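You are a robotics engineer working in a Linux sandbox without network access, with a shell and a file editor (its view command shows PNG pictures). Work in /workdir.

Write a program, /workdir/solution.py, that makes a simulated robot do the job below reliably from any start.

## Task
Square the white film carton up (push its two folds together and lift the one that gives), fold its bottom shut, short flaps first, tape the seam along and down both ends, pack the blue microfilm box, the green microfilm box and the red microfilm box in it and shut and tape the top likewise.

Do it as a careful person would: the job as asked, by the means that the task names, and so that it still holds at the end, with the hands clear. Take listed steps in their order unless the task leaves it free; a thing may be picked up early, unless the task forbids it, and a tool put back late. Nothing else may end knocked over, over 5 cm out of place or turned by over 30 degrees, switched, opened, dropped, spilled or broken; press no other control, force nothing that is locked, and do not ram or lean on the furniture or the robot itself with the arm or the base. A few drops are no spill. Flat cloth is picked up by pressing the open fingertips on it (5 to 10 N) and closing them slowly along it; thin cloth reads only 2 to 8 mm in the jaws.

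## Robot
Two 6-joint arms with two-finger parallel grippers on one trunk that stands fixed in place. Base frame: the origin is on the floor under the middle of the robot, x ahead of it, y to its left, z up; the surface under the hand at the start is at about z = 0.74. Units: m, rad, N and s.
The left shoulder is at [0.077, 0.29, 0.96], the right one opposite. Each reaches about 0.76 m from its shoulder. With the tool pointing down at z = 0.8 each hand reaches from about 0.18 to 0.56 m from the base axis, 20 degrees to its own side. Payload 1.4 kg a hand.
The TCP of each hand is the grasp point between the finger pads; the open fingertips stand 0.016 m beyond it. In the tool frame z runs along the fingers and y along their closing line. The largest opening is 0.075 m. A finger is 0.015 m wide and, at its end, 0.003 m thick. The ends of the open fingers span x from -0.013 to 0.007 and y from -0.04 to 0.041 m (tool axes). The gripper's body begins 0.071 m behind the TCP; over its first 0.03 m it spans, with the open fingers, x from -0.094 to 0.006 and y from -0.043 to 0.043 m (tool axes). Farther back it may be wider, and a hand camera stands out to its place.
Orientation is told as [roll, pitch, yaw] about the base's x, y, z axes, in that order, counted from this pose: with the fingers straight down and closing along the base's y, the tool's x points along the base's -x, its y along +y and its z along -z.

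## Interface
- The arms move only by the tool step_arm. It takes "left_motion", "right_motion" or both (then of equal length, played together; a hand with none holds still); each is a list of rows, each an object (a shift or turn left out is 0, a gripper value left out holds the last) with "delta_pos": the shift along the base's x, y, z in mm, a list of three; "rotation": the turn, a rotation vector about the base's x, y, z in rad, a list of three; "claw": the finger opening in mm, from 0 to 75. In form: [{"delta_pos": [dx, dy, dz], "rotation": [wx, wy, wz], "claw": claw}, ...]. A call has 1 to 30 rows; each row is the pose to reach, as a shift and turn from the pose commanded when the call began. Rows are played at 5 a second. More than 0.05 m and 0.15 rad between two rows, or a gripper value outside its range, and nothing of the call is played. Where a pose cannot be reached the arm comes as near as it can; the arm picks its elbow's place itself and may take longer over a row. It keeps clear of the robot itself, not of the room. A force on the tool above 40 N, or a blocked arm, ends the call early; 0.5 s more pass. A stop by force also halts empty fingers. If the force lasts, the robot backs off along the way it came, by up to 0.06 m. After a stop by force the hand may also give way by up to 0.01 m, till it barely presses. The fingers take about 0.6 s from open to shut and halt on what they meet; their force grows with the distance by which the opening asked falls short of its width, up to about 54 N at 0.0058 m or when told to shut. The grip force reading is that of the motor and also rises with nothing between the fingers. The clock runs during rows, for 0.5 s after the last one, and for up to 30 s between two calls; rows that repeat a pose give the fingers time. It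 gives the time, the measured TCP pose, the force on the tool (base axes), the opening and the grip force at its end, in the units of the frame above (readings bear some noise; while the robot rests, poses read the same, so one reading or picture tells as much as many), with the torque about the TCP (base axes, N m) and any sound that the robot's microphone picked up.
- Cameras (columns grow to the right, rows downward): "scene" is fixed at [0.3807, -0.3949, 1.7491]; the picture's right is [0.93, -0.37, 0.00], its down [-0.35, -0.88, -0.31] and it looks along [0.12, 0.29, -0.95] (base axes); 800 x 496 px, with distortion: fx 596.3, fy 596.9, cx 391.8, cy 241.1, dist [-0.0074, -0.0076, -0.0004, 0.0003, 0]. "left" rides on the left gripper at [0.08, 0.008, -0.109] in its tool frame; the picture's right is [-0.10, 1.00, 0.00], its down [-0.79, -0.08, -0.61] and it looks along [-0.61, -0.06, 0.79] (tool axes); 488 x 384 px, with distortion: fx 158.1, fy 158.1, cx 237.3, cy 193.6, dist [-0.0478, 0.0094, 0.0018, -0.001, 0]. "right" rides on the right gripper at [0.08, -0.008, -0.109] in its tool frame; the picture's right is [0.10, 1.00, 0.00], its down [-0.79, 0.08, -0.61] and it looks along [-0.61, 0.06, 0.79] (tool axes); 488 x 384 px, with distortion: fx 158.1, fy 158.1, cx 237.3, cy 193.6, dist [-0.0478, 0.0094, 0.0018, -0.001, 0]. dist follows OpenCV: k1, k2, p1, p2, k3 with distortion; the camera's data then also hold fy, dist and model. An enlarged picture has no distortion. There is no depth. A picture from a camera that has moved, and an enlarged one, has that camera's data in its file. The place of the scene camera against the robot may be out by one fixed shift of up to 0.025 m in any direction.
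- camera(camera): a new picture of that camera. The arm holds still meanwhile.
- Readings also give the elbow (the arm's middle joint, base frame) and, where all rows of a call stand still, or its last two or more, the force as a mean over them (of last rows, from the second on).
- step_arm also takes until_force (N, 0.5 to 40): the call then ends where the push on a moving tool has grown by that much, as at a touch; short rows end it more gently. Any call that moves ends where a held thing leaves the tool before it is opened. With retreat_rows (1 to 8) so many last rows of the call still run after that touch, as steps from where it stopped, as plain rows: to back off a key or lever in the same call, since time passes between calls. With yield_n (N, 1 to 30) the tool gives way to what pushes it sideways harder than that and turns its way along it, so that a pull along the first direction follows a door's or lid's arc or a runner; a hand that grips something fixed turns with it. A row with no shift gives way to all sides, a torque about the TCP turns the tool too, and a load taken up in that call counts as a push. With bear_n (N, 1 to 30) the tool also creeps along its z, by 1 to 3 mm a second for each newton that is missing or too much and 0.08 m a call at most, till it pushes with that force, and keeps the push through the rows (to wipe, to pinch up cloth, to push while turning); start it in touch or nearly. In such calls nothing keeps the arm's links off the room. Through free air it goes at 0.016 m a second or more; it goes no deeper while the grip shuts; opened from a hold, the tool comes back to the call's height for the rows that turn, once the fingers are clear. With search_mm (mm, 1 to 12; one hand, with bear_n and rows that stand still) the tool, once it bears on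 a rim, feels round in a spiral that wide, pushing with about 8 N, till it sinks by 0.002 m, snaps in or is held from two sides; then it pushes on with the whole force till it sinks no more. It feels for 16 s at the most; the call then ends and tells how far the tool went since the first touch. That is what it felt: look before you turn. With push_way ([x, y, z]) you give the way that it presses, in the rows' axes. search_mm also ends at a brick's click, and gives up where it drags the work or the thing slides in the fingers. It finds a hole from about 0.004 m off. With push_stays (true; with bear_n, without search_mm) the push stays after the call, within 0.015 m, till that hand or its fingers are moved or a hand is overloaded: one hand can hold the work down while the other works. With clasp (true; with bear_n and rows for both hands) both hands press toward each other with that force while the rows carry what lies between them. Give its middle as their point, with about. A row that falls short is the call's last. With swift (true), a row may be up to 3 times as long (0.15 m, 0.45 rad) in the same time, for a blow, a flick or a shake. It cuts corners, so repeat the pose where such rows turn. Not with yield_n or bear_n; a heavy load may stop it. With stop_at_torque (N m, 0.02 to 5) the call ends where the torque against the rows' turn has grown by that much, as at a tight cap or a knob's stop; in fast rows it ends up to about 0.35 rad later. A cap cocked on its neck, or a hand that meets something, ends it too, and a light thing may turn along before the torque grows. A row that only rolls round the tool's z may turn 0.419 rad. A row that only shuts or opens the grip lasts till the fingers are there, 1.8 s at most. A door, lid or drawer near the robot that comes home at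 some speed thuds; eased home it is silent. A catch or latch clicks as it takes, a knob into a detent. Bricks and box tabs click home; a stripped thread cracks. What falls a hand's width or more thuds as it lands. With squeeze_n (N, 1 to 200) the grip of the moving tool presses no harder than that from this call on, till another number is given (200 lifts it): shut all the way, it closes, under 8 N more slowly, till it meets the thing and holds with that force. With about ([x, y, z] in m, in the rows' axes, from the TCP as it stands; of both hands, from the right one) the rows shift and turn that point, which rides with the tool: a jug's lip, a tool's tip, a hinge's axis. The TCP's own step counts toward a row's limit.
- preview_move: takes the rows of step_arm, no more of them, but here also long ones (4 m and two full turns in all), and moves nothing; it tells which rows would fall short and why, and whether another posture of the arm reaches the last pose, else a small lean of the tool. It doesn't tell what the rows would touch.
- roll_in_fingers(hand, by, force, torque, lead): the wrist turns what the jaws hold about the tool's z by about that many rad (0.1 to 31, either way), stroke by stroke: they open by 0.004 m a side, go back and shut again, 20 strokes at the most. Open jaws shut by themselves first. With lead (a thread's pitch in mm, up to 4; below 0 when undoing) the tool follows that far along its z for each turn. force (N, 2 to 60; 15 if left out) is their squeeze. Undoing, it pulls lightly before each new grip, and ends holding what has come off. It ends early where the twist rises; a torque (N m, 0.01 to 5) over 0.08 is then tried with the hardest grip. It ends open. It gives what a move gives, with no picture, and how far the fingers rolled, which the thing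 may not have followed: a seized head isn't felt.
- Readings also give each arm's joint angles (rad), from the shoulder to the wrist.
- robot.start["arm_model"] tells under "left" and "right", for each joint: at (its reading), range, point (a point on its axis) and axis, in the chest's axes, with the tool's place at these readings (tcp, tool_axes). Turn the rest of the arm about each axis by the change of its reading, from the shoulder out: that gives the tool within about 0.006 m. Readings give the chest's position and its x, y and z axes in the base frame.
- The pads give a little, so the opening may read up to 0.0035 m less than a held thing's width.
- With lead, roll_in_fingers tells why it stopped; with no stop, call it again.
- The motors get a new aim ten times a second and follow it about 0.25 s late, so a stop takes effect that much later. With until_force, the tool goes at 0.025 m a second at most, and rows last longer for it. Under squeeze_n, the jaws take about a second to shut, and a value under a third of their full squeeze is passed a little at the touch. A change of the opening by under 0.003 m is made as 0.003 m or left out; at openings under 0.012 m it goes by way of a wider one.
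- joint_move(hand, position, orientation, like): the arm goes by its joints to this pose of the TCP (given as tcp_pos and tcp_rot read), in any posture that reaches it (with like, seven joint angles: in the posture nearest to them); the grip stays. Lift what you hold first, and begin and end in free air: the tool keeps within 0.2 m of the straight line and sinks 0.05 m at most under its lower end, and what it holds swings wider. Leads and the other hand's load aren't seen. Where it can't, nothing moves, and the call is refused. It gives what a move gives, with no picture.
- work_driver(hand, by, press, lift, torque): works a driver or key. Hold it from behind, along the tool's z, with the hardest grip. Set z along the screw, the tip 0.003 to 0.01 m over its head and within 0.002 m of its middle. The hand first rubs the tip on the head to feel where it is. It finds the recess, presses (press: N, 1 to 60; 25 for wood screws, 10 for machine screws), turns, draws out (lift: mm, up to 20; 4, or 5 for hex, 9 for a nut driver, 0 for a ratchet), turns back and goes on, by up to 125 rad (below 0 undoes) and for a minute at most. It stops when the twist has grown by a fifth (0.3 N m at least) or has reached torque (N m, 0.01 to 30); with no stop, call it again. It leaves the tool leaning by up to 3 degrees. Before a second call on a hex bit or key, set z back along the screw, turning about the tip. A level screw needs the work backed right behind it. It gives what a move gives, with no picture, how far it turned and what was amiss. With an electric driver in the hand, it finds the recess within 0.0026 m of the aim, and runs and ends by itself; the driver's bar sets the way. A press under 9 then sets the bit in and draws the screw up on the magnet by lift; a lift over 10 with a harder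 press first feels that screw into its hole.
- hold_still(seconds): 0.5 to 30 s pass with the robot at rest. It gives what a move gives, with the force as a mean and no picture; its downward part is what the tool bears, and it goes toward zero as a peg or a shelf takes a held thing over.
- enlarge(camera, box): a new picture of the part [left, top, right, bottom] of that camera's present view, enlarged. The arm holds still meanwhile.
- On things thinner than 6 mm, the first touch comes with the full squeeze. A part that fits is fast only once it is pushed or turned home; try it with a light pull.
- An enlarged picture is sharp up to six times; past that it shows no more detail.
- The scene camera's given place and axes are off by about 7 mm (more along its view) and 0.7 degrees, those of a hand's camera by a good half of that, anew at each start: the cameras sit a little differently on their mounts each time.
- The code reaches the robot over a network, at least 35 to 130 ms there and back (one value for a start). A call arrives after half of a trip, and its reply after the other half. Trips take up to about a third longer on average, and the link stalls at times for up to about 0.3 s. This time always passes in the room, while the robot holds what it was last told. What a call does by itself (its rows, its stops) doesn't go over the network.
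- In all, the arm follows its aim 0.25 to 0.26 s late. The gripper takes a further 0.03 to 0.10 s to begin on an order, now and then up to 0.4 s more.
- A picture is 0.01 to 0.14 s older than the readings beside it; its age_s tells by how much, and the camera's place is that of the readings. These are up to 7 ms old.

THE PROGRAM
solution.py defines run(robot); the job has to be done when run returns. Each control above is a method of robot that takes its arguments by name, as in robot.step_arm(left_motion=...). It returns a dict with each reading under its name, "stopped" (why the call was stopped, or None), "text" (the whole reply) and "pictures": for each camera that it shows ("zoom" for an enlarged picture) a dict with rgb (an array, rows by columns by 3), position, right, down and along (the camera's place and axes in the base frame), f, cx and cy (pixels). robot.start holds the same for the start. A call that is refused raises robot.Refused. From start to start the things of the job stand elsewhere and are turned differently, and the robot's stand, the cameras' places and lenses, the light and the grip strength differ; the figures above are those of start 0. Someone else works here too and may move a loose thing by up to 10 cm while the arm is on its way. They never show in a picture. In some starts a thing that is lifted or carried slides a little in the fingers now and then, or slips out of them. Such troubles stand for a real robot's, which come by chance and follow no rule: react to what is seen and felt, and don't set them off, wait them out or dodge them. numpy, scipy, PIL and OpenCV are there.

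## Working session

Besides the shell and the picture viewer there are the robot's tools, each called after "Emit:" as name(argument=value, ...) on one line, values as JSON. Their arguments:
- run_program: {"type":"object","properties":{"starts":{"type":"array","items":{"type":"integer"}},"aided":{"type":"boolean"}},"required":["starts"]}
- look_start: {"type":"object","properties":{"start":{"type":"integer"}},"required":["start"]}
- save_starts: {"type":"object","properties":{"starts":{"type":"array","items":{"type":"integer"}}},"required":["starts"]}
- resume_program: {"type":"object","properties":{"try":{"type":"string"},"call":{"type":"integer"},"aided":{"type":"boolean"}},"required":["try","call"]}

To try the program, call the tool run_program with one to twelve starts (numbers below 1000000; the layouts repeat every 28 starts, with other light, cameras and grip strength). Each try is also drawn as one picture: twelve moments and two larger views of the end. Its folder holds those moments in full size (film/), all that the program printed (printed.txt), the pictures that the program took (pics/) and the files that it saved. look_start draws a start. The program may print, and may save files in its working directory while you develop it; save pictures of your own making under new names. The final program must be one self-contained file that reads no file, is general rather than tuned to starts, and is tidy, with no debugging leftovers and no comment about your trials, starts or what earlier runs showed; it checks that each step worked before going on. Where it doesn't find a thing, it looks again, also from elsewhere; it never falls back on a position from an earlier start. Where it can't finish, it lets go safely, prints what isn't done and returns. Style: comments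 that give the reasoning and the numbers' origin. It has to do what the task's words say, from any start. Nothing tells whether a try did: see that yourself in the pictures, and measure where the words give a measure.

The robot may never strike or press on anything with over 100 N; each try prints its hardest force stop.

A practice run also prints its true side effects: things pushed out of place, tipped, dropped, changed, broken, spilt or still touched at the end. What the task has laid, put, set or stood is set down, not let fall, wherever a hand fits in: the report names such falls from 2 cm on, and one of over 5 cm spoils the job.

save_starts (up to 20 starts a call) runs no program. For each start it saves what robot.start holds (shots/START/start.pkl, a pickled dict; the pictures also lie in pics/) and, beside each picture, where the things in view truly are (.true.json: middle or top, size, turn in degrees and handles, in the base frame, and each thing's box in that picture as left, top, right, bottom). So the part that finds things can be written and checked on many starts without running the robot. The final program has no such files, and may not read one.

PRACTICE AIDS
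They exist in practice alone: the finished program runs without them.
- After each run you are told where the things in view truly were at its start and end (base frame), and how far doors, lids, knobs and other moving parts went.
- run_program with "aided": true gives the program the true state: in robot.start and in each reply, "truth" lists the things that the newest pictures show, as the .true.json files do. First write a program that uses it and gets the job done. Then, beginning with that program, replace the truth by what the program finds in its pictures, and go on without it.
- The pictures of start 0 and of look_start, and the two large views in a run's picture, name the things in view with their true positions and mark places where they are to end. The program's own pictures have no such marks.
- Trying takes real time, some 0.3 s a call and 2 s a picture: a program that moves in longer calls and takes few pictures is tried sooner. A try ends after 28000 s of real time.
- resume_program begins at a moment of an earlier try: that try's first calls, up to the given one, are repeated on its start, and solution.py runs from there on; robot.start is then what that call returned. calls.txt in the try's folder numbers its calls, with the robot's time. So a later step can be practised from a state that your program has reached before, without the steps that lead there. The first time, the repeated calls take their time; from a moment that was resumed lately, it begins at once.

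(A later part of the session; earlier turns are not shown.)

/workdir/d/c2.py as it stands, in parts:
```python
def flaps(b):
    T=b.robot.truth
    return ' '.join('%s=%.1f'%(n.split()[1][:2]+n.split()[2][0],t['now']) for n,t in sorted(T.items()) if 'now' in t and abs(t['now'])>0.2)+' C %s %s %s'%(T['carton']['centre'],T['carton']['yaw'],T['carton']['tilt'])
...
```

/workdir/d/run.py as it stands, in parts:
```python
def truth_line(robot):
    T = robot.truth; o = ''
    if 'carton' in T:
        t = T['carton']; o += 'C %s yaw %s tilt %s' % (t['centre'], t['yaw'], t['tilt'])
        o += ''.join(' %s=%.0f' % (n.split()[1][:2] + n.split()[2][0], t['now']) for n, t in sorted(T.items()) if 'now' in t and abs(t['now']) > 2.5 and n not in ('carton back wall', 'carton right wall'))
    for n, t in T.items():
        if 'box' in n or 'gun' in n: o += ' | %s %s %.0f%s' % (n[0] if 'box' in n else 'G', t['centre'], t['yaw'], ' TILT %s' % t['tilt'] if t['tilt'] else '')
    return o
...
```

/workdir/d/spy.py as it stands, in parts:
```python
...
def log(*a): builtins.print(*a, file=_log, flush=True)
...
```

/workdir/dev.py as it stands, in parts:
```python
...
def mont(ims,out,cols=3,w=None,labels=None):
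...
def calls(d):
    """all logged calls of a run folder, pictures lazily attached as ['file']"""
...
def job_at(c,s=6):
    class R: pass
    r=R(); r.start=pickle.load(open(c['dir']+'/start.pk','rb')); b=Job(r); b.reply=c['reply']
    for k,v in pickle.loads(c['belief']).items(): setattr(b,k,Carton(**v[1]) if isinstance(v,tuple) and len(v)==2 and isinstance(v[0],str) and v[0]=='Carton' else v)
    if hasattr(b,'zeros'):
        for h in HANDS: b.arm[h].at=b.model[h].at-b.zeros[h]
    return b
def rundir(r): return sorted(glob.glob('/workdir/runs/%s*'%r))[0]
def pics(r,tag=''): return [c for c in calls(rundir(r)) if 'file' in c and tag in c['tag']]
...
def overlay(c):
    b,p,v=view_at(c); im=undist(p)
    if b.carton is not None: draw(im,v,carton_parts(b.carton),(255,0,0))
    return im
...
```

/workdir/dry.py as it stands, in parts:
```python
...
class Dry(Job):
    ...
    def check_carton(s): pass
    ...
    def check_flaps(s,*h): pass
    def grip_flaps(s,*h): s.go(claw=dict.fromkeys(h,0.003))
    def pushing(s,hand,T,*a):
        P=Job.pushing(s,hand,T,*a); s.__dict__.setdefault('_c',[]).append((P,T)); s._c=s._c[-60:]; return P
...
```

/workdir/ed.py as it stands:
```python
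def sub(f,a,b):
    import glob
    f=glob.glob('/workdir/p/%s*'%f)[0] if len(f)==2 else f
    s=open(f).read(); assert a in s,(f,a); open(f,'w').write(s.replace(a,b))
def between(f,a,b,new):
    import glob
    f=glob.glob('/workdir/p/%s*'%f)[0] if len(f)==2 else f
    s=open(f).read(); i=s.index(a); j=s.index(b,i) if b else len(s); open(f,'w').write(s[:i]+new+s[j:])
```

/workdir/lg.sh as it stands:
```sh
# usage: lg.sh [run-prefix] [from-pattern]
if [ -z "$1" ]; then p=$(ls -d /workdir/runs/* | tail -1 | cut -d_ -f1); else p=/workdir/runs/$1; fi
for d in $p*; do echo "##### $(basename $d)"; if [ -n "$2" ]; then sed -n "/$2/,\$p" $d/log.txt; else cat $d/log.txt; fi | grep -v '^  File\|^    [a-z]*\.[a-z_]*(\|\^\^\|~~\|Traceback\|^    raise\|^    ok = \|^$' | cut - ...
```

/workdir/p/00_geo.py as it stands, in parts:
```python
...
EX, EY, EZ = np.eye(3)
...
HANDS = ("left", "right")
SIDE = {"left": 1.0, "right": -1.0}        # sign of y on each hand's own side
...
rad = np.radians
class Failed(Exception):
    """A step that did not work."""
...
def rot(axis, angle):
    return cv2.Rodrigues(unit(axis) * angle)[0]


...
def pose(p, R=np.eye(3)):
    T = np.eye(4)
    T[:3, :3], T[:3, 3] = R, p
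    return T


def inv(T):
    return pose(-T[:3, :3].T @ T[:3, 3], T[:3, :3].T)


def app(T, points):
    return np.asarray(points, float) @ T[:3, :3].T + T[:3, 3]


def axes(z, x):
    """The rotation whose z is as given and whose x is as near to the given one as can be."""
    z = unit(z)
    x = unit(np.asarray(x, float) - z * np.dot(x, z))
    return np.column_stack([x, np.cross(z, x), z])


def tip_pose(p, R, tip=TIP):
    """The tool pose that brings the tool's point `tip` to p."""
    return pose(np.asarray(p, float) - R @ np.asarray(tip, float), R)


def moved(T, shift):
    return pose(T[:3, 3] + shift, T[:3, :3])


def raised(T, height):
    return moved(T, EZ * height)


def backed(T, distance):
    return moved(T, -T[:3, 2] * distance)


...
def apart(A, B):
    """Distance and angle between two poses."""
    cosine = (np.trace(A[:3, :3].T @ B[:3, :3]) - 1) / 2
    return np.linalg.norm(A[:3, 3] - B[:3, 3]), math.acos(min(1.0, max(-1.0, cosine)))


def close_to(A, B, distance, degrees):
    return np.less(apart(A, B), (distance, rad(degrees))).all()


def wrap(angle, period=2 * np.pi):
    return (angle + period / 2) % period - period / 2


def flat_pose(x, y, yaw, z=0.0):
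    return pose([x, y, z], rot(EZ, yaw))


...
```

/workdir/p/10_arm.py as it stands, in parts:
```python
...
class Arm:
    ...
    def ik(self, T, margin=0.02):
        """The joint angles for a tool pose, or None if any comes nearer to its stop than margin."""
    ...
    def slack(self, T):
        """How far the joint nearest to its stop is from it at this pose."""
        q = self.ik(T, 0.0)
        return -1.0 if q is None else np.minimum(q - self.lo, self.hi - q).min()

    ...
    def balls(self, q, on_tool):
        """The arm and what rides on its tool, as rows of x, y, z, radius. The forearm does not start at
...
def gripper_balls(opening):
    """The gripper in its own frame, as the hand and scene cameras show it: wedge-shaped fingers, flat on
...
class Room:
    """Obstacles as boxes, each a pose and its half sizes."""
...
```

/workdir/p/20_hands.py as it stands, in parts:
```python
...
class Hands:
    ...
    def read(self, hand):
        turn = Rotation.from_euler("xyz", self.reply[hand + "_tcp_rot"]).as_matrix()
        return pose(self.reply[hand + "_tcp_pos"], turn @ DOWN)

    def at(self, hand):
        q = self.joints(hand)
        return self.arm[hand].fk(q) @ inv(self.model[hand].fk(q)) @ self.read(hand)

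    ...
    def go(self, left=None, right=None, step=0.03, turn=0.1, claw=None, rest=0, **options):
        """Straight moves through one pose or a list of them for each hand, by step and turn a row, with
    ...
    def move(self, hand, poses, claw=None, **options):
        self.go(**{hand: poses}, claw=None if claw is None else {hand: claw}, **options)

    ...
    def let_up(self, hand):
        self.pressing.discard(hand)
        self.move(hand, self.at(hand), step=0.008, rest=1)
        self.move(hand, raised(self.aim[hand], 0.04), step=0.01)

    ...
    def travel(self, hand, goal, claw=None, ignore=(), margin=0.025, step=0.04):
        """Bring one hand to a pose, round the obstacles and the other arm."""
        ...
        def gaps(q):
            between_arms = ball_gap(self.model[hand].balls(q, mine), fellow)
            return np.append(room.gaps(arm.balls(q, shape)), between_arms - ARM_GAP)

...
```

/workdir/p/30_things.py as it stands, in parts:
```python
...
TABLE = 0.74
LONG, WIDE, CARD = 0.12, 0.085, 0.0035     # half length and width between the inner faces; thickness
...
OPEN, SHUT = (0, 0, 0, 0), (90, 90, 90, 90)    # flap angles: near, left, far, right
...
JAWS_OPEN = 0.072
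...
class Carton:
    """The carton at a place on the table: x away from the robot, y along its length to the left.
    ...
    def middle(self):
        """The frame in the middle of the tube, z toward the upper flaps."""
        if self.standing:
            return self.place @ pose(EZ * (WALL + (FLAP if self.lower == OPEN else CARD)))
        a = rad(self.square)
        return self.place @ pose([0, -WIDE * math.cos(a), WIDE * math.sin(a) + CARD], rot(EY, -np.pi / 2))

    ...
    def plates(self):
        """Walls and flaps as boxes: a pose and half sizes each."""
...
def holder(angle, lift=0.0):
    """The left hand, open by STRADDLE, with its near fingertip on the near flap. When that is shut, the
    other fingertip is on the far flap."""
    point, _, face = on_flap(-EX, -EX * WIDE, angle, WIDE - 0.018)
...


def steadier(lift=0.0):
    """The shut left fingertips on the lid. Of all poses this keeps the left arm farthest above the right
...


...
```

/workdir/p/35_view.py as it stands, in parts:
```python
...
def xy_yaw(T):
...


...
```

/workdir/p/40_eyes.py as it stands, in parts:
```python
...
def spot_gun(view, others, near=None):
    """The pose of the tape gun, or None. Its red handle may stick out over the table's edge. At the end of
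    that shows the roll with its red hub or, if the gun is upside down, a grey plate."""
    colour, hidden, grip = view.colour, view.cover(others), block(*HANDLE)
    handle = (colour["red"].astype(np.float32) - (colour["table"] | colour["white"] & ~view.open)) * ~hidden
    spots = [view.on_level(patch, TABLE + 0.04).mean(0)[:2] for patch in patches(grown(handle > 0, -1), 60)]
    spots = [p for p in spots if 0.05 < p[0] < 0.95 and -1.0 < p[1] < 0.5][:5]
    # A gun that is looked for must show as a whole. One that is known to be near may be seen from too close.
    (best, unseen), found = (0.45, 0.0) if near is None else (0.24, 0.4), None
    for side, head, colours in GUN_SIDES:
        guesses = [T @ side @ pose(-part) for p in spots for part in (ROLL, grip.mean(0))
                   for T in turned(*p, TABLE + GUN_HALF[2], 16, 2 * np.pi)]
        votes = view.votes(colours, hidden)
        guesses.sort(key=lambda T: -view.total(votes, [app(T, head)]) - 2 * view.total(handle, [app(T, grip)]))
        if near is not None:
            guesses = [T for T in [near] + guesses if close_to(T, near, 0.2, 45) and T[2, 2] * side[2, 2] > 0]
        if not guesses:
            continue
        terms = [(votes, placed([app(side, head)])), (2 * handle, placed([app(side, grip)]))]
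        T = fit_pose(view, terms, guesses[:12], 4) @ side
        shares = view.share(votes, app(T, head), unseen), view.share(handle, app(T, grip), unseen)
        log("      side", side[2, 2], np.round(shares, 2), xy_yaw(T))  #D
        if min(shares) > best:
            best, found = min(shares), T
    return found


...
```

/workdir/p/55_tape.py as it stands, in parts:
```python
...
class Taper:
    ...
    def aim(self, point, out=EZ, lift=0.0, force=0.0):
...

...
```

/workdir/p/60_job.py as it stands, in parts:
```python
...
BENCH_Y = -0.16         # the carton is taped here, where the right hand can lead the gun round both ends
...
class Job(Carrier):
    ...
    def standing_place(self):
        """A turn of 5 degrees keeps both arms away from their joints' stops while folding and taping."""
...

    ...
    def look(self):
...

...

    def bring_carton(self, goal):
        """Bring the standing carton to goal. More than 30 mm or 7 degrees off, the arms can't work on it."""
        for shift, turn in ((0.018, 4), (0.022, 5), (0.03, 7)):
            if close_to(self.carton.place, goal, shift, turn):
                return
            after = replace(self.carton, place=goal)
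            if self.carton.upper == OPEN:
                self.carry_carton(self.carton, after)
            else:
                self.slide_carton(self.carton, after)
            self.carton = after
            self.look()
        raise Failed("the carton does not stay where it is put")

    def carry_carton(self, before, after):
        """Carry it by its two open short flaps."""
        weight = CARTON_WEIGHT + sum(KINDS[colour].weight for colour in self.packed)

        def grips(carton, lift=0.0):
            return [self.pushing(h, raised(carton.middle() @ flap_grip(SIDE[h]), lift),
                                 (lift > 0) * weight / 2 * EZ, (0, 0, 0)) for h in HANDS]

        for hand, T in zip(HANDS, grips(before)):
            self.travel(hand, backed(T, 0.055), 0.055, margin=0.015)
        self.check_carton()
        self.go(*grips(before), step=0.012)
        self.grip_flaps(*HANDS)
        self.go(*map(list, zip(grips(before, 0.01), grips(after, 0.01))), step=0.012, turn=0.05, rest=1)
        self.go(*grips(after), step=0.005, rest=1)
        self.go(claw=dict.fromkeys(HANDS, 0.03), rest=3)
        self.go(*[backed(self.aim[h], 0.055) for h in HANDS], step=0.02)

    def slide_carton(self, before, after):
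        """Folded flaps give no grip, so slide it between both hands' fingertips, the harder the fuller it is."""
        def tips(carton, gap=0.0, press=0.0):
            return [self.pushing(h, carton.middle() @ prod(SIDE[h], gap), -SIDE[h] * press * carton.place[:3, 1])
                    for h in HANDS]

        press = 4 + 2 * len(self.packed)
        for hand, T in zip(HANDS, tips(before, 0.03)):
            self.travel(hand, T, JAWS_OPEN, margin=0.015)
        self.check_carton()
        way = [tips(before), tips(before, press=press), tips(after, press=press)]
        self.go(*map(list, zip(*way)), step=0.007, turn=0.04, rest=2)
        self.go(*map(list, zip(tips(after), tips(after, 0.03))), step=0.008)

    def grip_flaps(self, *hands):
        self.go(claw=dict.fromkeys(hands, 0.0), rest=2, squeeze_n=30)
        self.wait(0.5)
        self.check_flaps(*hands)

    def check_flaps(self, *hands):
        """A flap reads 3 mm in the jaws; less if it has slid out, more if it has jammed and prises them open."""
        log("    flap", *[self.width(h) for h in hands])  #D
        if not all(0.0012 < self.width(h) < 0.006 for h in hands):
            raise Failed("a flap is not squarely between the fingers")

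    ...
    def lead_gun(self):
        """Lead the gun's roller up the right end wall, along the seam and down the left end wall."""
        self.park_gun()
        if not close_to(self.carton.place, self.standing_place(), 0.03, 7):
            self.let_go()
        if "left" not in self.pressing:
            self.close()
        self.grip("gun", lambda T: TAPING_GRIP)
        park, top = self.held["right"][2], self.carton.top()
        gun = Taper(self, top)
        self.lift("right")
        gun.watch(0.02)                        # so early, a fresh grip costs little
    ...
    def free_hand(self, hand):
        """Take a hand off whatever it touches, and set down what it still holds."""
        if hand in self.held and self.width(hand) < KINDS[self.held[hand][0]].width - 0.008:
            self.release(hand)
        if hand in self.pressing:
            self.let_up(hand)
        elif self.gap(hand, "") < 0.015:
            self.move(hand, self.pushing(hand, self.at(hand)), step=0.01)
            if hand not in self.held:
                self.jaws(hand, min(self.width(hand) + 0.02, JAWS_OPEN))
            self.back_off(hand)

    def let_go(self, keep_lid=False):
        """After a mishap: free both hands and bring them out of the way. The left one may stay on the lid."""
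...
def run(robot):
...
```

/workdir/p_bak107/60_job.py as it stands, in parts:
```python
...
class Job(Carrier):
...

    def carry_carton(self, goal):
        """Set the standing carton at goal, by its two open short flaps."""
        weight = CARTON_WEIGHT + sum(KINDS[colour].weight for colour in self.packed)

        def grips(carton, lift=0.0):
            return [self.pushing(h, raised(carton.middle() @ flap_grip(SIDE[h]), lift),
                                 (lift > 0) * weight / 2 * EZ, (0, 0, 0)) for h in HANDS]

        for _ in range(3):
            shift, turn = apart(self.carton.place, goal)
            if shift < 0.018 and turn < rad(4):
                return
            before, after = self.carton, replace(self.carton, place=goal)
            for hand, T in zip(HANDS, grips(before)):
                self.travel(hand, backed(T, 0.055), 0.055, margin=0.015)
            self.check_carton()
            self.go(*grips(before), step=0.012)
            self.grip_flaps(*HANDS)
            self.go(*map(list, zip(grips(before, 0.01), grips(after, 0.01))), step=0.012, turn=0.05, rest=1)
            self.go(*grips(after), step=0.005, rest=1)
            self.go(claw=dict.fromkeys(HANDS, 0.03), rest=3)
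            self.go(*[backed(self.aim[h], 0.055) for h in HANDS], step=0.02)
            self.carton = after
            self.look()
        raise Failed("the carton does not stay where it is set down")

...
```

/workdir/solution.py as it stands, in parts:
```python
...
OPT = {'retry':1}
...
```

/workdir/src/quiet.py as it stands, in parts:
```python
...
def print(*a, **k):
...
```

```bash
cd /workdir && cat > e2.py <<'EOF'
from ed import *
sub('40','''        if min(shares) > best:
''','''        if min(shares) > best and (near is None or close_to(T, near, 0.2, 45)):
''')
EOF
python3 e2.py; cat > d/pre_slide.txt <<'EOF'
robot.tag='slide'
job.let_go(); job.look(); log(truth_line(robot))
for d in OPT['disp']:
    after = replace(job.carton, place=moved(job.standing_place(), [d[0], d[1], 0]) @ flat_pose(0, 0, rad(d[2])))
    try: job.slide_carton(job.carton, after); job.carton = after
    except Failed as e: log('FAILED', e); job.let_go()
    job.look(); log('wanted', xy_yaw(after.place), 'got', xy_yaw(job.carton.place)); log(truth_line(robot))
EOF
RES="107_start164 6;107_start165 12" OPT="{'retry':1,'until':6,'disp':[(0.0,0.06,-15),(0.05,-0.05,10)],'pre':open('d/pre_slide.txt').read()}" python3 - <<'EOF'
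import os,subprocess
o=eval(os.environ['OPT']); os.environ['OPT']=repr(o); subprocess.run(['python3','mk.py'])
EOF
```

```text
resume 107_start164 call 242 taping the bottom 535.8 535.8
resume 107_start165 call 472 taping the top 1016.4 1016.4
```

Emit:
resume_program(try="107_start164", call=242, aided=true)

```text
start 164: the program ran to its end; ended at 899 s after 177 calls; force stops 0; side effects: none; picture: runs/110_start164/film.png
truly, at the start (base frame, m): white film carton middle [0.408, -0.156, 0.742], turned -94.0 degrees; blue microfilm box middle [0.303, 0.185, 0.789], turned 11.0 degrees; white film carton inside top [0.356, -0.152, 0.828], turned -94.0 degrees; green microfilm box middle [0.463, 0.15, 0.789], turned -100.0 degrees; red microfilm box middle [0.475, 0.054, 0.789], turned 5.0 degrees; white film carton left bottom flap middle [0.314, -0.113, 0.749], turned to 0.0 degrees (shut 90.0, open 0.0); white film carton front bottom flap middle [0.307, -0.148, 0.742], turned to 0.0 degrees (shut 90.0, open 0.0); white film carton left wall middle [0.411, -0.121, 0.749], turned to 2.0 degrees (shut 90.0, open 0.0); white film carton back bottom flap middle [0.294, -0.317, 0.752], turned to 0.0 degrees (shut 90.0, open 0.0); white film carton left top flap middle [0.508, -0.128, 0.749], turned to 0.0 degrees (shut 90.0, open 0.0); white film carton front top flap middle [0.509, -0.164, 0.742], turned to 0.0 degrees (shut 90.0, open 0.0); white film carton back wall middle [0.395, -0.325, 0.752], turned to 178.0 degrees (shut 90.0, open 0.0); white film carton back top flap middle [0.496, -0.333, 0.752], turned to 0.0 degrees (shut 90.0, open 0.0)
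truly, at the end (base frame, m): white film carton middle [0.316, -0.181, 0.884], turned -87.0 degrees; blue microfilm box middle [0.297, 0.341, 0.789], turned -91.0 degrees; white film carton inside top [0.402, -0.177, 0.936], turned -87.0 degrees; green microfilm box middle [0.381, 0.337, 0.789], turned -92.0 degrees; red microfilm box middle [0.465, 0.333, 0.789], turned -92.0 degrees; white film carton right wall middle [0.409, -0.299, 0.884], turned to 89.9 degrees (shut 90.0, open 0.0); white film carton right bottom flap middle [0.406, -0.256, 0.94], turned to 87.4 degrees (shut 90.0, open 0.0); white film carton right top flap middle [0.409, -0.299, 0.787], turned to 0.0 degrees (shut 90.0, open 0.0); white film carton back wall middle [0.489, -0.172, 0.884], turned to 90.1 degrees (shut 90.0, open 0.0); white film carton back bottom flap middle [0.455, -0.174, 0.969], turned to 51.6 degrees (shut 90.0, open 0.0); white film carton front bottom flap middle [0.349, -0.18, 0.969], turned to 51.7 degrees (shut 90.0, open 0.0); white film carton front top flap middle [0.316, -0.181, 0.783], turned to 0.7 degrees (shut 90.0, open 0.0); white film carton left bottom flap middle [0.398, -0.098, 0.94], turned to 87.4 degrees (shut 90.0, open 0.0); white film carton left wall middle [0.396, -0.055, 0.884], turned to 89.9 degrees (shut 90.0, open 0.0); white film carton left top flap middle [0.396, -0.055, 0.787], turned to -0.0 degrees (shut 90.0, open 0.0); red tape gun middle [0.335, -0.681, 0.769], turned 27.0 degrees
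truly, parts that move: white film carton left bottom flap turns from 90 (shut) to 0 (open) degrees: 0 at the start, 0 to 99.9 on the way, 87.4 at the end; white film carton front bottom flap turns from 90 (shut) to 0 (open) degrees: 0 at the start, -0.9 to 90.3 on the way, 51.7 at the end; white film carton left wall turns from 90 (shut) to 0 (open) degrees: 2 at the start, 2 to 133.3 on the way, 89.9 at the end; white film carton back bottom flap turns from 90 (shut) to 0 (open) degrees: 0 at the start, -13.2 to 90.3 on the way, 51.6 at the end; white film carton left top flap turns from 90 (shut) to 0 (open) degrees: 0 at the start, 0 to 0 on the way, -0 at the end; white film carton front top flap turns from 90 (shut) to 0 (open) degrees: 0 at the start, -1.7 to 1.6 on the way, 0.7 at the end; white film carton back wall turns from 90 (shut) to 0 (open) degrees: 178 at the start, 46.7 to 178 on the way, 90.1 at the end; white film carton back top flap turns from 90 (shut) to 0 (open) degrees: 0 at the start, 0 to 4.6 on the way, 1 at the end
Trouble with taping the bottom: the carton does not stay where it is put.
Trouble with taping the bottom: the carton does not stay where it is put.
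Trouble with taping the bottom: the carton does not stay where it is put.
Trouble with taping the bottom: the carton does not stay where it is put.
Trouble with taping the bottom: the carton does not stay where it is put.
```

```bash
cd /workdir && sh lg.sh 110 | grep -v "side \|roller\|heard" | cut -c1-190 | head -70
```

```text
##### 110_start164
    carton [ 0.445 -0.13  -0.078] 90.0 True 0.76 0.02
C [0.352, -0.136, 0.884] yaw -96.0 tilt 90 bab=52 frb=52 leb=87 lew=90 rib=87 | b [0.297, 0.341, 0.789] -91 | g [0.381, 0.337, 0.789] -92 | r [0.465, 0.333, 0.789] -92 | G [0.335, -0.681, 0.
    check 0.001 0.01 44
    carton [ 0.447 -0.102 -0.17 ] 90.0 True 0.7 0.02
wanted [ 0.45  -0.1   -0.175] got [ 0.447 -0.102 -0.17 ]
C [0.357, -0.097, 0.884] yaw -102.0 tilt 90 bab=52 frb=52 leb=87 lew=90 rib=87 | b [0.297, 0.341, 0.789] -91 | g [0.381, 0.337, 0.789] -92 | r [0.465, 0.333, 0.789] -92 | G [0.335, -0.681, 0
    check 0.0 0.0 0
    carton [ 0.428 -0.231  0.297] 90.0 True 0.75 0.04
wanted [ 0.5   -0.21   0.262] got [ 0.428 -0.231  0.297]
C [0.334, -0.267, 0.884] yaw -75.0 tilt 90 bab=52 frb=52 leb=87 lew=90 rib=87 | b [0.297, 0.341, 0.789] -91 | g [0.381, 0.337, 0.789] -92 | r [0.465, 0.333, 0.789] -92 | G [0.335, -0.681, 0.
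== 6 taping the bottom t=578 cpu=3
    check 0.001 0.005 28
    carton [ 0.405 -0.163  0.087] 90.0 True 0.72 0.05
    check 0.0 0.0 0
    carton [ 0.405 -0.163  0.087] 90.0 True 0.73 0.05
    check 0.001 0.0 9
    carton [ 0.406 -0.162  0.087] 90.0 True 0.74 0.04
    TROUBLE taping the bottom the carton does not stay where it is put
    carton [ 0.406 -0.162  0.092] 90.0 True 0.85 0.05
    check 0.001 0.0 1
    carton [ 0.405 -0.162  0.087] 90.0 True 0.73 0.04
    check 0.0 0.0 0
    carton [ 0.406 -0.164  0.092] 90.0 True 0.72 0.05
    check 0.0 0.0 0
    carton [ 0.407 -0.162  0.087] 90.0 True 0.73 0.05
    TROUBLE taping the bottom the carton does not stay where it is put
    carton [ 0.406 -0.162  0.087] 90.0 True 0.85 0.05
    check 0.0 0.0 0
    carton [ 0.407 -0.162  0.087] 90.0 True 0.72 0.05
    check 0.001 0.0 21
    carton [ 0.406 -0.163  0.087] 90.0 True 0.73 0.05
    check 0.0 0.0 0
    carton [ 0.407 -0.163  0.087] 90.0 True 0.73 0.05
    TROUBLE taping the bottom the carton does not stay where it is put
    carton [ 0.407 -0.163  0.087] 90.0 True 0.86 0.06
    check 0.0 0.0 0
    carton [ 0.408 -0.164  0.087] 90.0 True 0.73 0.05
    check 0.001 0.0 3
    carton [ 0.408 -0.164  0.087] 90.0 True 0.73 0.05
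    check 0.001 0.0 10
    carton [ 0.409 -0.163  0.082] 90.0 True 0.74 0.05
    TROUBLE taping the bottom the carton does not stay where it is put
    carton [ 0.409 -0.163  0.082] 90.0 True 0.85 0.06
    check 0.001 0.0 1
    carton [ 0.409 -0.162  0.087] 90.0 True 0.74 0.04
    check 0.002 0.0 26
    carton [ 0.409 -0.162  0.087] 90.0 True 0.73 0.04
    check 0.001 0.005 34
    carton [ 0.409 -0.162  0.087] 90.0 True 0.74 0.04
    TROUBLE taping the bottom the carton does not stay where it is put
    C [0.316, -0.181, 0.884] yaw -87.0 tilt 90 bab=52 frb=52 leb=87 lew=90 rib=87 | b [0.297, 0.341, 0.789] -91 | g [0.381, 0.337, 0.789] -92 | r [0.465, 0.333, 0.789] -92 | G [0.335, -0.681
```

```bash
cd /workdir && cat > t24.py <<'EOF'
exec(open('dev.py').read())
C=calls(rundir(sys.argv[1])); b=None
for c in C:
    if c['belief']: b=job_at(c)
    if c['name']=='step_arm' and b and float(sys.argv[2])<c['t']<float(sys.argv[3]):
        b.reply=c['reply']; M=inv(b.carton.middle())
        print(round(c['t'],1),*[(app(M@b.at(h),(-SIDE[h]*0.0065,0,0.016))*1e3).round() for h in HANDS],c['reply']['left_ft_force'],c['reply']['right_ft_force'])
EOF
python3 t24.py 110 530 625
```

```text
551.7 [ 13. 175.  11.] [-156. -244.  100.] [0.7, -0.5, 1.5] [-0.4, 0.8, -1.2]
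556.3 [ 13. 175.  10.] [ -17. -132.   11.] [-0.4, 0.3, 1.3] [-0.5, -0.5, 1.8]
560.0 [ 13. 150.  12.] [-11. -92.  10.] [-4.0, 2.6, -0.2] [1.6, -4.3, -1.0]
561.8 [ 16. 183.  10.] [ -12. -123.   11.] [-6.2, 0.7, 0.2] [-0.9, 0.8, 2.2]
562.8 [ -5. 151.  10.] [   1. -154.   11.] [5.1, -0.6, -1.1] [-1.0, 0.4, 1.6]
563.6 [ -5. 151.  10.] [  -0. -157.   11.] [3.1, 0.7, -0.8] [2.4, -0.7, -0.8]
570.5 [17. 12. 10.] [ 122. -209.   11.] [-4.7, 5.2, 1.5] [-4.9, 1.9, 0.6]
571.4 [17. 12. 10.] [ 122. -209.   12.] [-3.6, 5.7, 1.6] [-1.9, 0.5, 0.4]
573.2 [ 7. 42.  9.] [ 136. -238.   10.] [4.7, -4.3, -2.5] [-4.9, 5.5, -0.2]
577.9 [-305.  534.  123.] [ 137. -238.   10.] [-0.2, -0.3, -3.2] [-3.4, 2.5, 0.7]
579.0 [-78. 732. 123.] [   2. -156.   11.] [-0.3, 0.4, -1.7] [-4.7, 4.7, -0.5]
580.2 [-78. 731. 123.] [   2. -156.   11.] [-0.2, 0.4, -0.9] [-2.5, 3.0, 0.1]
581.9 [-78. 731. 123.] [ -12. -210.   11.] [-0.5, 0.8, -1.0] [-5.2, 6.2, -0.2]
584.5 [-26. 639. 103.] [ -12. -210.   11.] [2.0, 1.4, 2.0] [-2.2, 3.4, 0.0]
588.8 [-25. 639. 103.] [-245. -130.   99.] [-1.5, -0.6, 0.3] [-0.5, -0.7, 1.3]
589.6 [-25. 639. 103.] [-245. -131.   99.] [-1.8, 0.5, 0.1] [-1.5, 1.5, -1.5]
590.4 [-25. 639. 103.] [-245. -131.   99.] [-0.4, -0.4, 0.1] [-2.4, 0.2, -0.6]
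595.0 [-79. 151.  10.] [-245. -131.   99.] [0.4, -0.8, 2.6] [-1.7, 1.0, -0.7]
599.9 [-81. 151.   9.] [ -70. -156.   12.] [1.5, -0.8, -0.4] [-3.6, 4.5, 0.8]
605.3 [ 66. 181.  11.] [ 16. -58.  10.] [-0.1, 2.6, 2.0] [2.3, -5.5, -1.7]
607.1 [ 74. 210.   8.] [ 10. -88.  10.] [2.0, -1.9, -0.6] [-4.3, 3.3, 1.8]
611.6 [ 23. 733. 122.] [ 11. -88.  10.] [1.4, 0.6, -0.2] [-1.4, 2.1, 1.2]
616.8 [-43. 154.  11.] [   1. -153.   10.] [0.6, -2.1, -2.2] [-0.7, 1.6, 0.7]
617.8 [-44. 154.  11.] [ -44. -153.   10.] [-0.1, -0.6, -0.5] [3.6, -3.2, -1.3]
621.8 [ 44. 121.  11.] [  45. -122.   12.] [-2.5, 4.4, -0.2] [-0.7, -2.9, 0.6]
623.6 [ 46. 152.  10.] [  46. -155.   11.] [4.1, -2.0, -2.1] [-3.5, 2.9, 0.4]
```

```bash
cd /workdir && cat > t20.py <<'EOF'
exec(open('dev.py').read())
disp=[(r*np.cos(a),r*np.sin(a),yaw) for r in (0,0.05,0.1) for a in np.arange(8 if r else 1)*np.pi/4 for yaw in (-15,0,15)]
def prod(lean,pitch,gap=0,z=0):
    return tip_pose([0,LONG+CARD+gap,z],rot(EY,-rad(pitch))@axes([0,-math.sin(rad(lean)),-math.cos(rad(lean))],-EY),(0.005,0,0.016))
h='left'
for lower in (OPEN,SHUT):
    print(lower,h)
    for lean in (66,70,74,77):
        row=[]
        for pitch in (20,30,40,50,65,80,90):
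            ok=0
            for dx,dy,a in disp:
                c=Carton(flat_pose(0.45+dx,BENCH_Y+dy,rad(5+a),TABLE),True,lower=lower,upper=(0,52,0,52))
                Ts=[c.middle()@prod(lean,pitch,g,0.01) for g in (0,0.03)]
                ok+=min(A[h].slack(T) for T in Ts)>0.03
            c=Carton(flat_pose(0.45,BENCH_Y,0,TABLE),True,lower=lower,upper=(0,52,0,52))
            B=gripper_balls(0); B=B[B[:,2]<-0.02]; q=A[h].ik(c.middle()@prod(lean,pitch,0,0.01))
            g=-1 if q is None else Room({**c.plates(),'t':(pose([0.7, 0, TABLE - 0.05]), (0.54, 1, 0.05))}).gaps(A[h].balls(q,B)).min()
            row.append('%3d/%d(%3.0f)'%(ok,len(disp),g*1e3))
        print(lean,*row)
EOF
python3 t20.py
```

```text
(0, 0, 0, 0) left
66  13/51(-1000)  17/51(-1000)  22/51( 43)  29/51( 43)  42/51( 43)  33/51( 43)  25/51( 43)
70  11/51(-1000)  15/51(-1000)  17/51(-1000)  26/51( 44)  41/51( 44)  33/51( 44)  25/51( 44)
74   9/51(-1000)  11/51(-1000)  17/51(-1000)  25/51( 46)  41/51( 46)  35/51( 46)  27/51( 46)
77   8/51(-1000)   9/51(-1000)  13/51(-1000)  22/51( 46)  41/51( 46)  36/51( 46)  29/51( 46)
(90, 90, 90, 90) left
66  13/51(-1000)  17/51(-1000)  22/51(  6)  28/51(  7)  30/51( 12)  21/51( 20)  13/51(-1000)
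70  11/51(-1000)  15/51(-1000)  17/51(-1000)  25/51(  1)  30/51(  8)  22/51( 18)  15/51(-1000)
74   9/51(-1000)  11/51(-1000)  17/51(-1000)  24/51( -4)  30/51(  4)  23/51( 17)  20/51(-1000)
77   7/51(-1000)   9/51(-1000)  13/51(-1000)  21/51( -8)  30/51(  2)  26/51( 16)  21/51( 27)
```

```bash
cd /workdir && cat > e2.py <<'EOF'
from ed import *
between('60','    def slide_carton(self','    def grip_flaps','''    def slide_carton(self, before, after):
        """Folded flaps give no grip, so slide it between both hands' fingertips, the harder the fuller it is.
        These are slippery and only move it along its length; it gets across by tacking, 30 mm to a round."""
        def tips(place, gap=0.0, press=0.0):
            middle = replace(before, place=place).middle()
            return [self.pushing(h, middle @ prod(SIDE[h], gap), -SIDE[h] * press * place[:3, 1]) for h in HANDS]

        x, y = (inv(after.place) @ before.place)[:2, 3]
        xs = np.linspace(x, 0, 2 * round(abs(x) / 0.03) + 1)
        corners = [(x, y)] + [(across, 0.06 * (k % 2)) for k, across in enumerate(xs)]
        places = [before.place]
        for a, b in zip(corners, corners[1:]):
            heading = wrap(math.atan2(a[0] - b[0], b[1] - a[1]), np.pi)
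            places += [after.place @ flat_pose(*corner, heading) for corner in (a, b)]
        places.append(after.place @ flat_pose(*corners[-1], 0))
        for hand, T in zip(HANDS, tips(before.place, 0.03)):
            self.travel(hand, T, JAWS_OPEN, margin=0.015)
        self.check_carton()
        way = [tips(between(A, B, f), press=4 + 2 * len(self.packed))
               for A, B in zip(places, places[1:]) for f in (0, 0.5, 1)]
        self.go(*map(list, zip(*way)), step=0.008, turn=0.05, rest=2)
        self.go(*map(list, zip(tips(places[-1]), tips(places[-1], 0.03))), step=0.008)

''')
EOF
python3 e2.py
RES="107_start164 6;107_start165 12" OPT="{'retry':1,'until':6,'disp':[(0.08,-0.04,10)],'pre':open('d/pre_slide.txt').read()}" python3 - <<'EOF'
import os,subprocess
o=eval(os.environ['OPT']); os.environ['OPT']=repr(o); subprocess.run(['python3','mk.py'])
EOF
```

```text
resume 107_start164 call 242 taping the bottom 535.8 535.8
resume 107_start165 call 472 taping the top 1016.4 1016.4
```

Emit:
resume_program(try="107_start164", call=242, aided=true)

```text
start 164: the program ran to its end; ended at 901 s after 123 calls; force stops 0; side effects: none; picture: runs/111_start164/film.png
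truly, at the start (base frame, m): white film carton middle [0.408, -0.156, 0.742], turned -94.0 degrees; blue microfilm box middle [0.303, 0.185, 0.789], turned 11.0 degrees; white film carton inside top [0.356, -0.152, 0.828], turned -94.0 degrees; green microfilm box middle [0.463, 0.15, 0.789], turned -100.0 degrees; red microfilm box middle [0.475, 0.054, 0.789], turned 5.0 degrees; white film carton left bottom flap middle [0.314, -0.113, 0.749], turned to 0.0 degrees (shut 90.0, open 0.0); white film carton front bottom flap middle [0.307, -0.148, 0.742], turned to 0.0 degrees (shut 90.0, open 0.0); white film carton left wall middle [0.411, -0.121, 0.749], turned to 2.0 degrees (shut 90.0, open 0.0); white film carton back bottom flap middle [0.294, -0.317, 0.752], turned to 0.0 degrees (shut 90.0, open 0.0); white film carton left top flap middle [0.508, -0.128, 0.749], turned to 0.0 degrees (shut 90.0, open 0.0); white film carton front top flap middle [0.509, -0.164, 0.742], turned to 0.0 degrees (shut 90.0, open 0.0); white film carton back wall middle [0.395, -0.325, 0.752], turned to 178.0 degrees (shut 90.0, open 0.0); white film carton back top flap middle [0.496, -0.333, 0.752], turned to 0.0 degrees (shut 90.0, open 0.0)
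truly, at the end (base frame, m): white film carton middle [0.489, -0.105, 0.884], turned -107.0 degrees; blue microfilm box middle [0.297, 0.341, 0.789], turned -91.0 degrees; green microfilm box middle [0.381, 0.337, 0.789], turned -92.0 degrees; red microfilm box middle [0.465, 0.333, 0.789], turned -92.0 degrees; white film carton right wall middle [0.536, -0.247, 0.884], turned to 89.9 degrees (shut 90.0, open 0.0); white film carton right bottom flap middle [0.549, -0.206, 0.94], turned to 87.4 degrees (shut 90.0, open 0.0); red tape gun middle [0.335, -0.681, 0.769], turned 27.0 degrees; white film carton right top flap middle [0.536, -0.247, 0.787], turned to 0.0 degrees (shut 90.0, open 0.0); white film carton front bottom flap middle [0.521, -0.115, 0.969], turned to 51.4 degrees (shut 90.0, open 0.0); white film carton front top flap middle [0.489, -0.106, 0.783], turned to 0.3 degrees (shut 90.0, open 0.0); white film carton back bottom flap middle [0.623, -0.146, 0.969], turned to 51.4 degrees (shut 90.0, open 0.0)
truly, parts that move: white film carton left bottom flap turns from 90 (shut) to 0 (open) degrees: 0 at the start, 0 to 90 on the way, 87.4 at the end; white film carton front bottom flap turns from 90 (shut) to 0 (open) degrees: 0 at the start, 0 to 90.3 on the way, 51.4 at the end; white film carton left wall turns from 90 (shut) to 0 (open) degrees: 2 at the start, 2 to 89.9 on the way, 89.9 at the end; white film carton back bottom flap turns from 90 (shut) to 0 (open) degrees: 0 at the start, 0 to 90.3 on the way, 51.4 at the end; white film carton left top flap turns from 90 (shut) to 0 (open) degrees: 0 at the start, 0 to 0 on the way, -0 at the end; white film carton front top flap turns from 90 (shut) to 0 (open) degrees: 0 at the start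, 0 to 0.7 on the way, 0.3 at the end; white film carton back wall turns from 90 (shut) to 0 (open) degrees: 178 at the start, 90.1 to 178 on the way, 90.1 at the end; white film carton back top flap turns from 90 (shut) to 0 (open) degrees: 0 at the start, 0 to 3.9 on the way, 1.3 at the end
Trouble with taping the bottom: the carton does not stay where it is put.
Trouble with taping the bottom: a pose is out of reach.
Trouble with taping the bottom: a pose is out of reach.
Trouble with taping the bottom: a pose is out of reach.
Trouble with taping the bottom: a pose is out of reach.
```

```bash
cd /workdir && sh lg.sh 111 | grep -v "side \|roller\|heard" | cut -c1-130 | head -70
```

```text
##### 111_start164
    carton [ 0.413 -0.095 -0.373] 90.0 True 0.79 0.03
C [0.33, -0.071, 0.884] yaw -113.0 tilt 90 bab=53 frb=52 leb=88 lew=89 rib=88 | b [0.297, 0.341, 0.789] -91 | g [0.381, 0.337, 0.7
    check 0.0 0.0 0
    carton [ 0.584 -0.186  0.242] 90.0 True 0.41 0.01
wanted [ 0.53  -0.2    0.262] got [ 0.584 -0.186  0.242]
C [0.49, -0.223, 0.884] yaw -78.0 tilt 90 bab=52 frb=52 leb=87 lew=90 rib=87 | b [0.297, 0.341, 0.789] -91 | g [0.381, 0.337, 0.78
== 6 taping the bottom t=600 cpu=2
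    check 0.0 0.0 0
    carton [ 0.601 -0.129 -0.018] 90.0 True 0.45 0.01
    check 0.0 0.0 1
    carton [ 0.584 -0.124 -0.158] 90.0 True 0.6 0.01
    check 0.0 0.0 0
    carton [ 0.587 -0.104 -0.148] 90.0 True 0.58 0.01
    TROUBLE taping the bottom the carton does not stay where it is put
    carton [ 0.588 -0.103 -0.153] 90.0 True 0.58 0.01
    check 0.0 0.0 0
    carton [ 0.576 -0.108 -0.258] 90.0 True 0.6 0.0
    TROUBLE taping the bottom a pose is out of reach
    carton [ 0.577 -0.108 -0.268] 90.0 True 0.6 0.0
    TROUBLE taping the bottom a pose is out of reach
    carton [ 0.577 -0.108 -0.268] 90.0 True 0.6 0.0
    TROUBLE taping the bottom a pose is out of reach
    carton [ 0.577 -0.108 -0.268] 90.0 True 0.6 0.0
    TROUBLE taping the bottom a pose is out of reach
    C [0.489, -0.105, 0.884] yaw -107.0 tilt 90 bab=51 frb=51 leb=87 lew=90 rib=87 | b [0.297, 0.341, 0.789] -91 | g [0.381, 0.337
```

```bash
cd /workdir && python3 t24.py 111 530 660; ls runs/111_start164/film; cat > t25.py <<'EOF'
exec(open('dev.py').read())
P=[c for c in pics(sys.argv[1]) if c['file'].endswith('scene.png')][int(sys.argv[2]):int(sys.argv[3])]
mont([overlay(c)[60:496,230:730] for c in P],'a.jpg',3,460,[round(c['t']) for c in P])
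EOF
python3 t25.py 111 0 6
```

```text
552.1 [ 26. 200.   9.] [-156. -244.  100.] [-6.3, -0.4, 0.4] [-0.5, 0.5, -0.6]
557.5 [ 27. 200.   9.] [-92. -84.  11.] [-2.9, -0.3, 0.5] [0.1, -0.8, 2.5]
564.5 [-30.  39.  12.] [ 116. -158.   11.] [-4.7, 6.4, 1.1] [-1.6, -0.2, -0.1]
571.0 [-19.  48.  13.] [ 126. -148.   11.] [3.6, 0.1, -0.2] [-3.6, 0.7, 1.1]
577.6 [40. 50. 10.] [ 136. -173.   11.] [2.8, 0.3, -0.3] [4.0, -6.9, -2.1]
584.2 [52. 26. 13.] [ 196. -170.   11.] [-5.6, 6.1, 0.7] [4.0, -5.4, -2.0]
590.8 [29. 43. 11.] [ 216. -115.   10.] [-3.1, 7.0, 0.3] [-4.6, 0.8, 0.2]
594.0 [74. 43. 12.] [ 217. -154.   11.] [-4.3, 5.0, 0.9] [3.9, -5.0, -1.2]
595.8 [55. 67.  9.] [ 238. -180.   10.] [3.0, -2.7, -1.6] [-4.9, 4.3, -0.1]
600.2 [-372.  468.  123.] [ 238. -180.   10.] [1.0, 0.8, -1.4] [-3.4, 1.3, 0.1]
603.1 [-57. 638. 103.] [   0. -155.   10.] [-0.4, -0.7, -0.9] [-1.7, 1.5, 0.0]
607.4 [-57. 638. 103.] [-275. -135.   99.] [-0.7, 0.2, -0.1] [3.4, -1.9, 2.0]
608.2 [-57. 638. 103.] [-275. -135.   99.] [-0.5, 0.0, 0.8] [2.2, -1.3, 0.8]
609.0 [-57. 638. 103.] [-275. -135.   99.] [-1.0, 0.8, -0.5] [2.3, -0.4, 0.2]
613.1 [ 60. 154.  10.] [-275. -135.   99.] [1.0, -0.4, 2.4] [2.3, -1.1, 1.0]
617.0 [ 60. 153.  10.] [  52. -155.   11.] [-0.5, 0.9, 0.7] [-0.4, -0.6, 2.2]
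624.0 [-15. 206.   9.] [ 14. -38.  11.] [3.4, 0.3, -0.8] [5.3, -3.8, -3.2]
630.6 [ -5. 162.  10.] [-51. -77.  11.] [7.1, -0.3, -1.9] [-2.9, -0.6, 0.2]
637.2 [ 15. 215.  12.] [-84.  -7.  11.] [-4.3, 3.0, -0.4] [1.7, -3.5, -0.6]
644.0 [-79. 231.  11.] [-53. -11.   9.] [-2.5, 2.1, -3.6] [3.4, -5.2, -0.2]
650.6 [-79. 173.  12.] [-105.  -68.   12.] [6.3, -0.2, -1.5] [-4.1, -1.2, -0.1]
657.2 [-63. 209.  15.] [-156.   -4.   15.] [-4.1, 1.4, 0.6] [-1.3, 1.2, 0.8]
00_532s.png
01_558s.png
02_617s.png
03_667s.png
04_731s.png
05_782s.png
06_807s.png
07_866s.png
08_884s.png
09_891s.png
10_901s.png
11_901s.png
```

View /workdir/v/a.jpg

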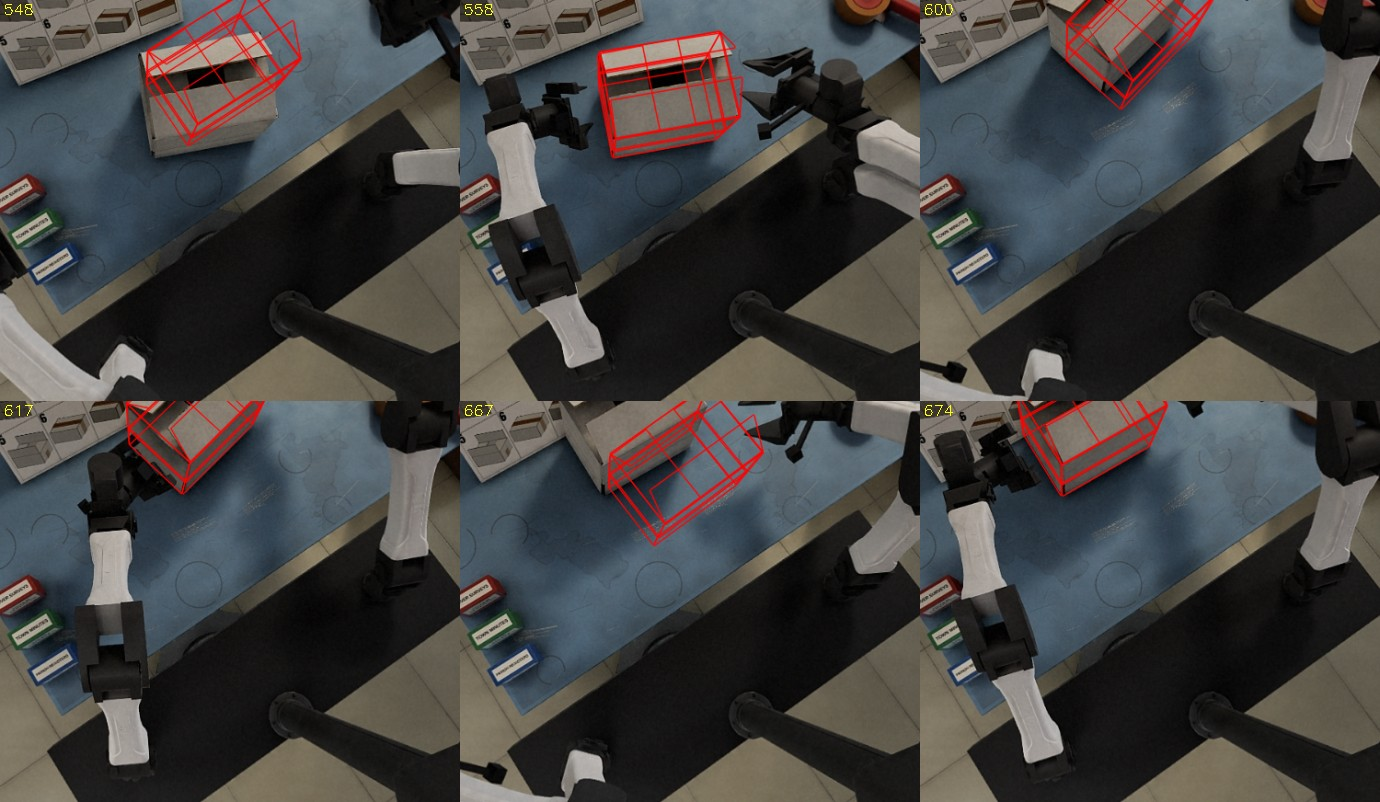

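```bash
cd /workdir && cat > e2.py <<'EOF'
from ed import *
between('60','    def bring_carton(self','    def carry_carton','''    def in_place(self, goal, shift, turn):
        """Whether the standing carton is this near to goal. With folded flaps it can't be moved across."""
        x, y = (inv(goal) @ self.carton.place)[:2, 3]
        return math.hypot(x * (self.carton.upper == OPEN), y) < shift and apart(self.carton.place, goal)[1] < rad(turn)

    def bring_carton(self, goal):
        """Bring the standing carton to goal. More than 30 mm or 7 degrees off, the arms can't work on it."""
        for shift, turn in ((0.018, 4), (0.022, 5), (0.03, 7)):
            if self.in_place(goal, shift, turn):
                return
            (self.carry_carton if self.carton.upper == OPEN else self.slide_carton)(goal)
            self.look()
        raise Failed("the carton does not stay where it is put")

''')
sub('60','''    def carry_carton(self, before, after):
        """Carry it by its two open short flaps."""
''','''    def carry_carton(self, goal):
        """Carry it by its two open short flaps."""
        before, after = self.carton, replace(self.carton, place=goal)
''')
between('60','    def slide_carton(self','    def grip_flaps','''    def slide_carton(self, goal):
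        """Folded flaps give no grip, so it is turned and slid between both hands' fingertips, the harder the
        fuller it is. These are slippery, and only move it along its length."""
        def tips(place, gap=0.0, press=0.0):
            middle = replace(self.carton, place=place).middle()
            return [self.pushing(h, middle @ prod(SIDE[h], gap), -SIDE[h] * press * place[:3, 1]) for h in HANDS]

        start = self.carton.place
        turned = pose(start[:3, 3], goal[:3, :3])
        end = turned @ pose(EY * app(inv(turned), goal[:3, 3]))
        for hand, T in zip(HANDS, tips(start, 0.03)):
            self.travel(hand, T, JAWS_OPEN, margin=0.015)
        self.check_carton()
        way = [tips(place, press=4 + 2 * len(self.packed)) for place in (start, turned, end)]
        self.go(*map(list, zip(*way)), step=0.007, turn=0.04, rest=2)
        self.go(*map(list, zip(tips(end), tips(end, 0.03))), step=0.008)
        self.carton.place = end

'''.replace('turned','aligned').replace('it is aligned and slid','it is turned and slid'))
sub('60','''        self.go(*[backed(self.aim[h], 0.055) for h in HANDS], step=0.02)

    def slide_carton''','''        self.go(*[backed(self.aim[h], 0.055) for h in HANDS], step=0.02)
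        self.carton = after

    def slide_carton''')
sub('60','if not close_to(self.carton.place, self.standing_place(), 0.03, 7):','if not self.in_place(self.standing_place(), 0.03, 7):')
sub('60','''        if hand in self.pressing:
            self.let_up(hand)
        elif''','''        if hand in self.pressing:
            self.let_up(hand)
            self.move(hand, backed(self.aim[hand], 0.045), step=0.01)      # untaped flaps spring up by 55 mm
        elif''')
EOF
python3 e2.py; cat > t26.py <<'EOF'
exec(open('dev.py').read())
for x in (0.42,0.45,0.48):
  for lower in (OPEN,SHUT):
    top=Carton(flat_pose(x,BENCH_Y,rad(3),TABLE),True,lower=lower).top()
    print(x,[round(np.degrees(A['left'].slack(backed(raised(top@T,0.04),0.045)))) for T in (holder(90),steadier())])
EOF
python3 t26.py
cat > d/pre_slide.txt <<'EOF'
robot.tag='slide'
job.let_go(); job.look(); log(truth_line(robot))
for d in OPT['disp']:
    goal = moved(job.standing_place(), [0, d[0], 0]) @ flat_pose(0, 0, rad(d[1]))
    try: job.slide_carton(goal)
    except Failed as e: log('FAILED', e); job.let_go()
    log('wanted', xy_yaw(job.carton.place)); job.look(); log(truth_line(robot))
EOF
RES="107_start164 6;107_start165 12" OPT="{'retry':1,'until':6,'disp':[(0.06,-18)],'pre':open('d/pre_slide.txt').read()}" python3 - <<'EOF'
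import os,subprocess
o=eval(os.environ['OPT']); os.environ['OPT']=repr(o); subprocess.run(['python3','mk.py'])
EOF
```

```text
0.42 [31, 26]
0.42 [51, 46]
0.45 [27, 22]
0.45 [47, 44]
0.48 [18, 13]
0.48 [43, 41]
resume 107_start164 call 242 taping the bottom 535.8 535.8
resume 107_start165 call 472 taping the top 1016.4 1016.4
```

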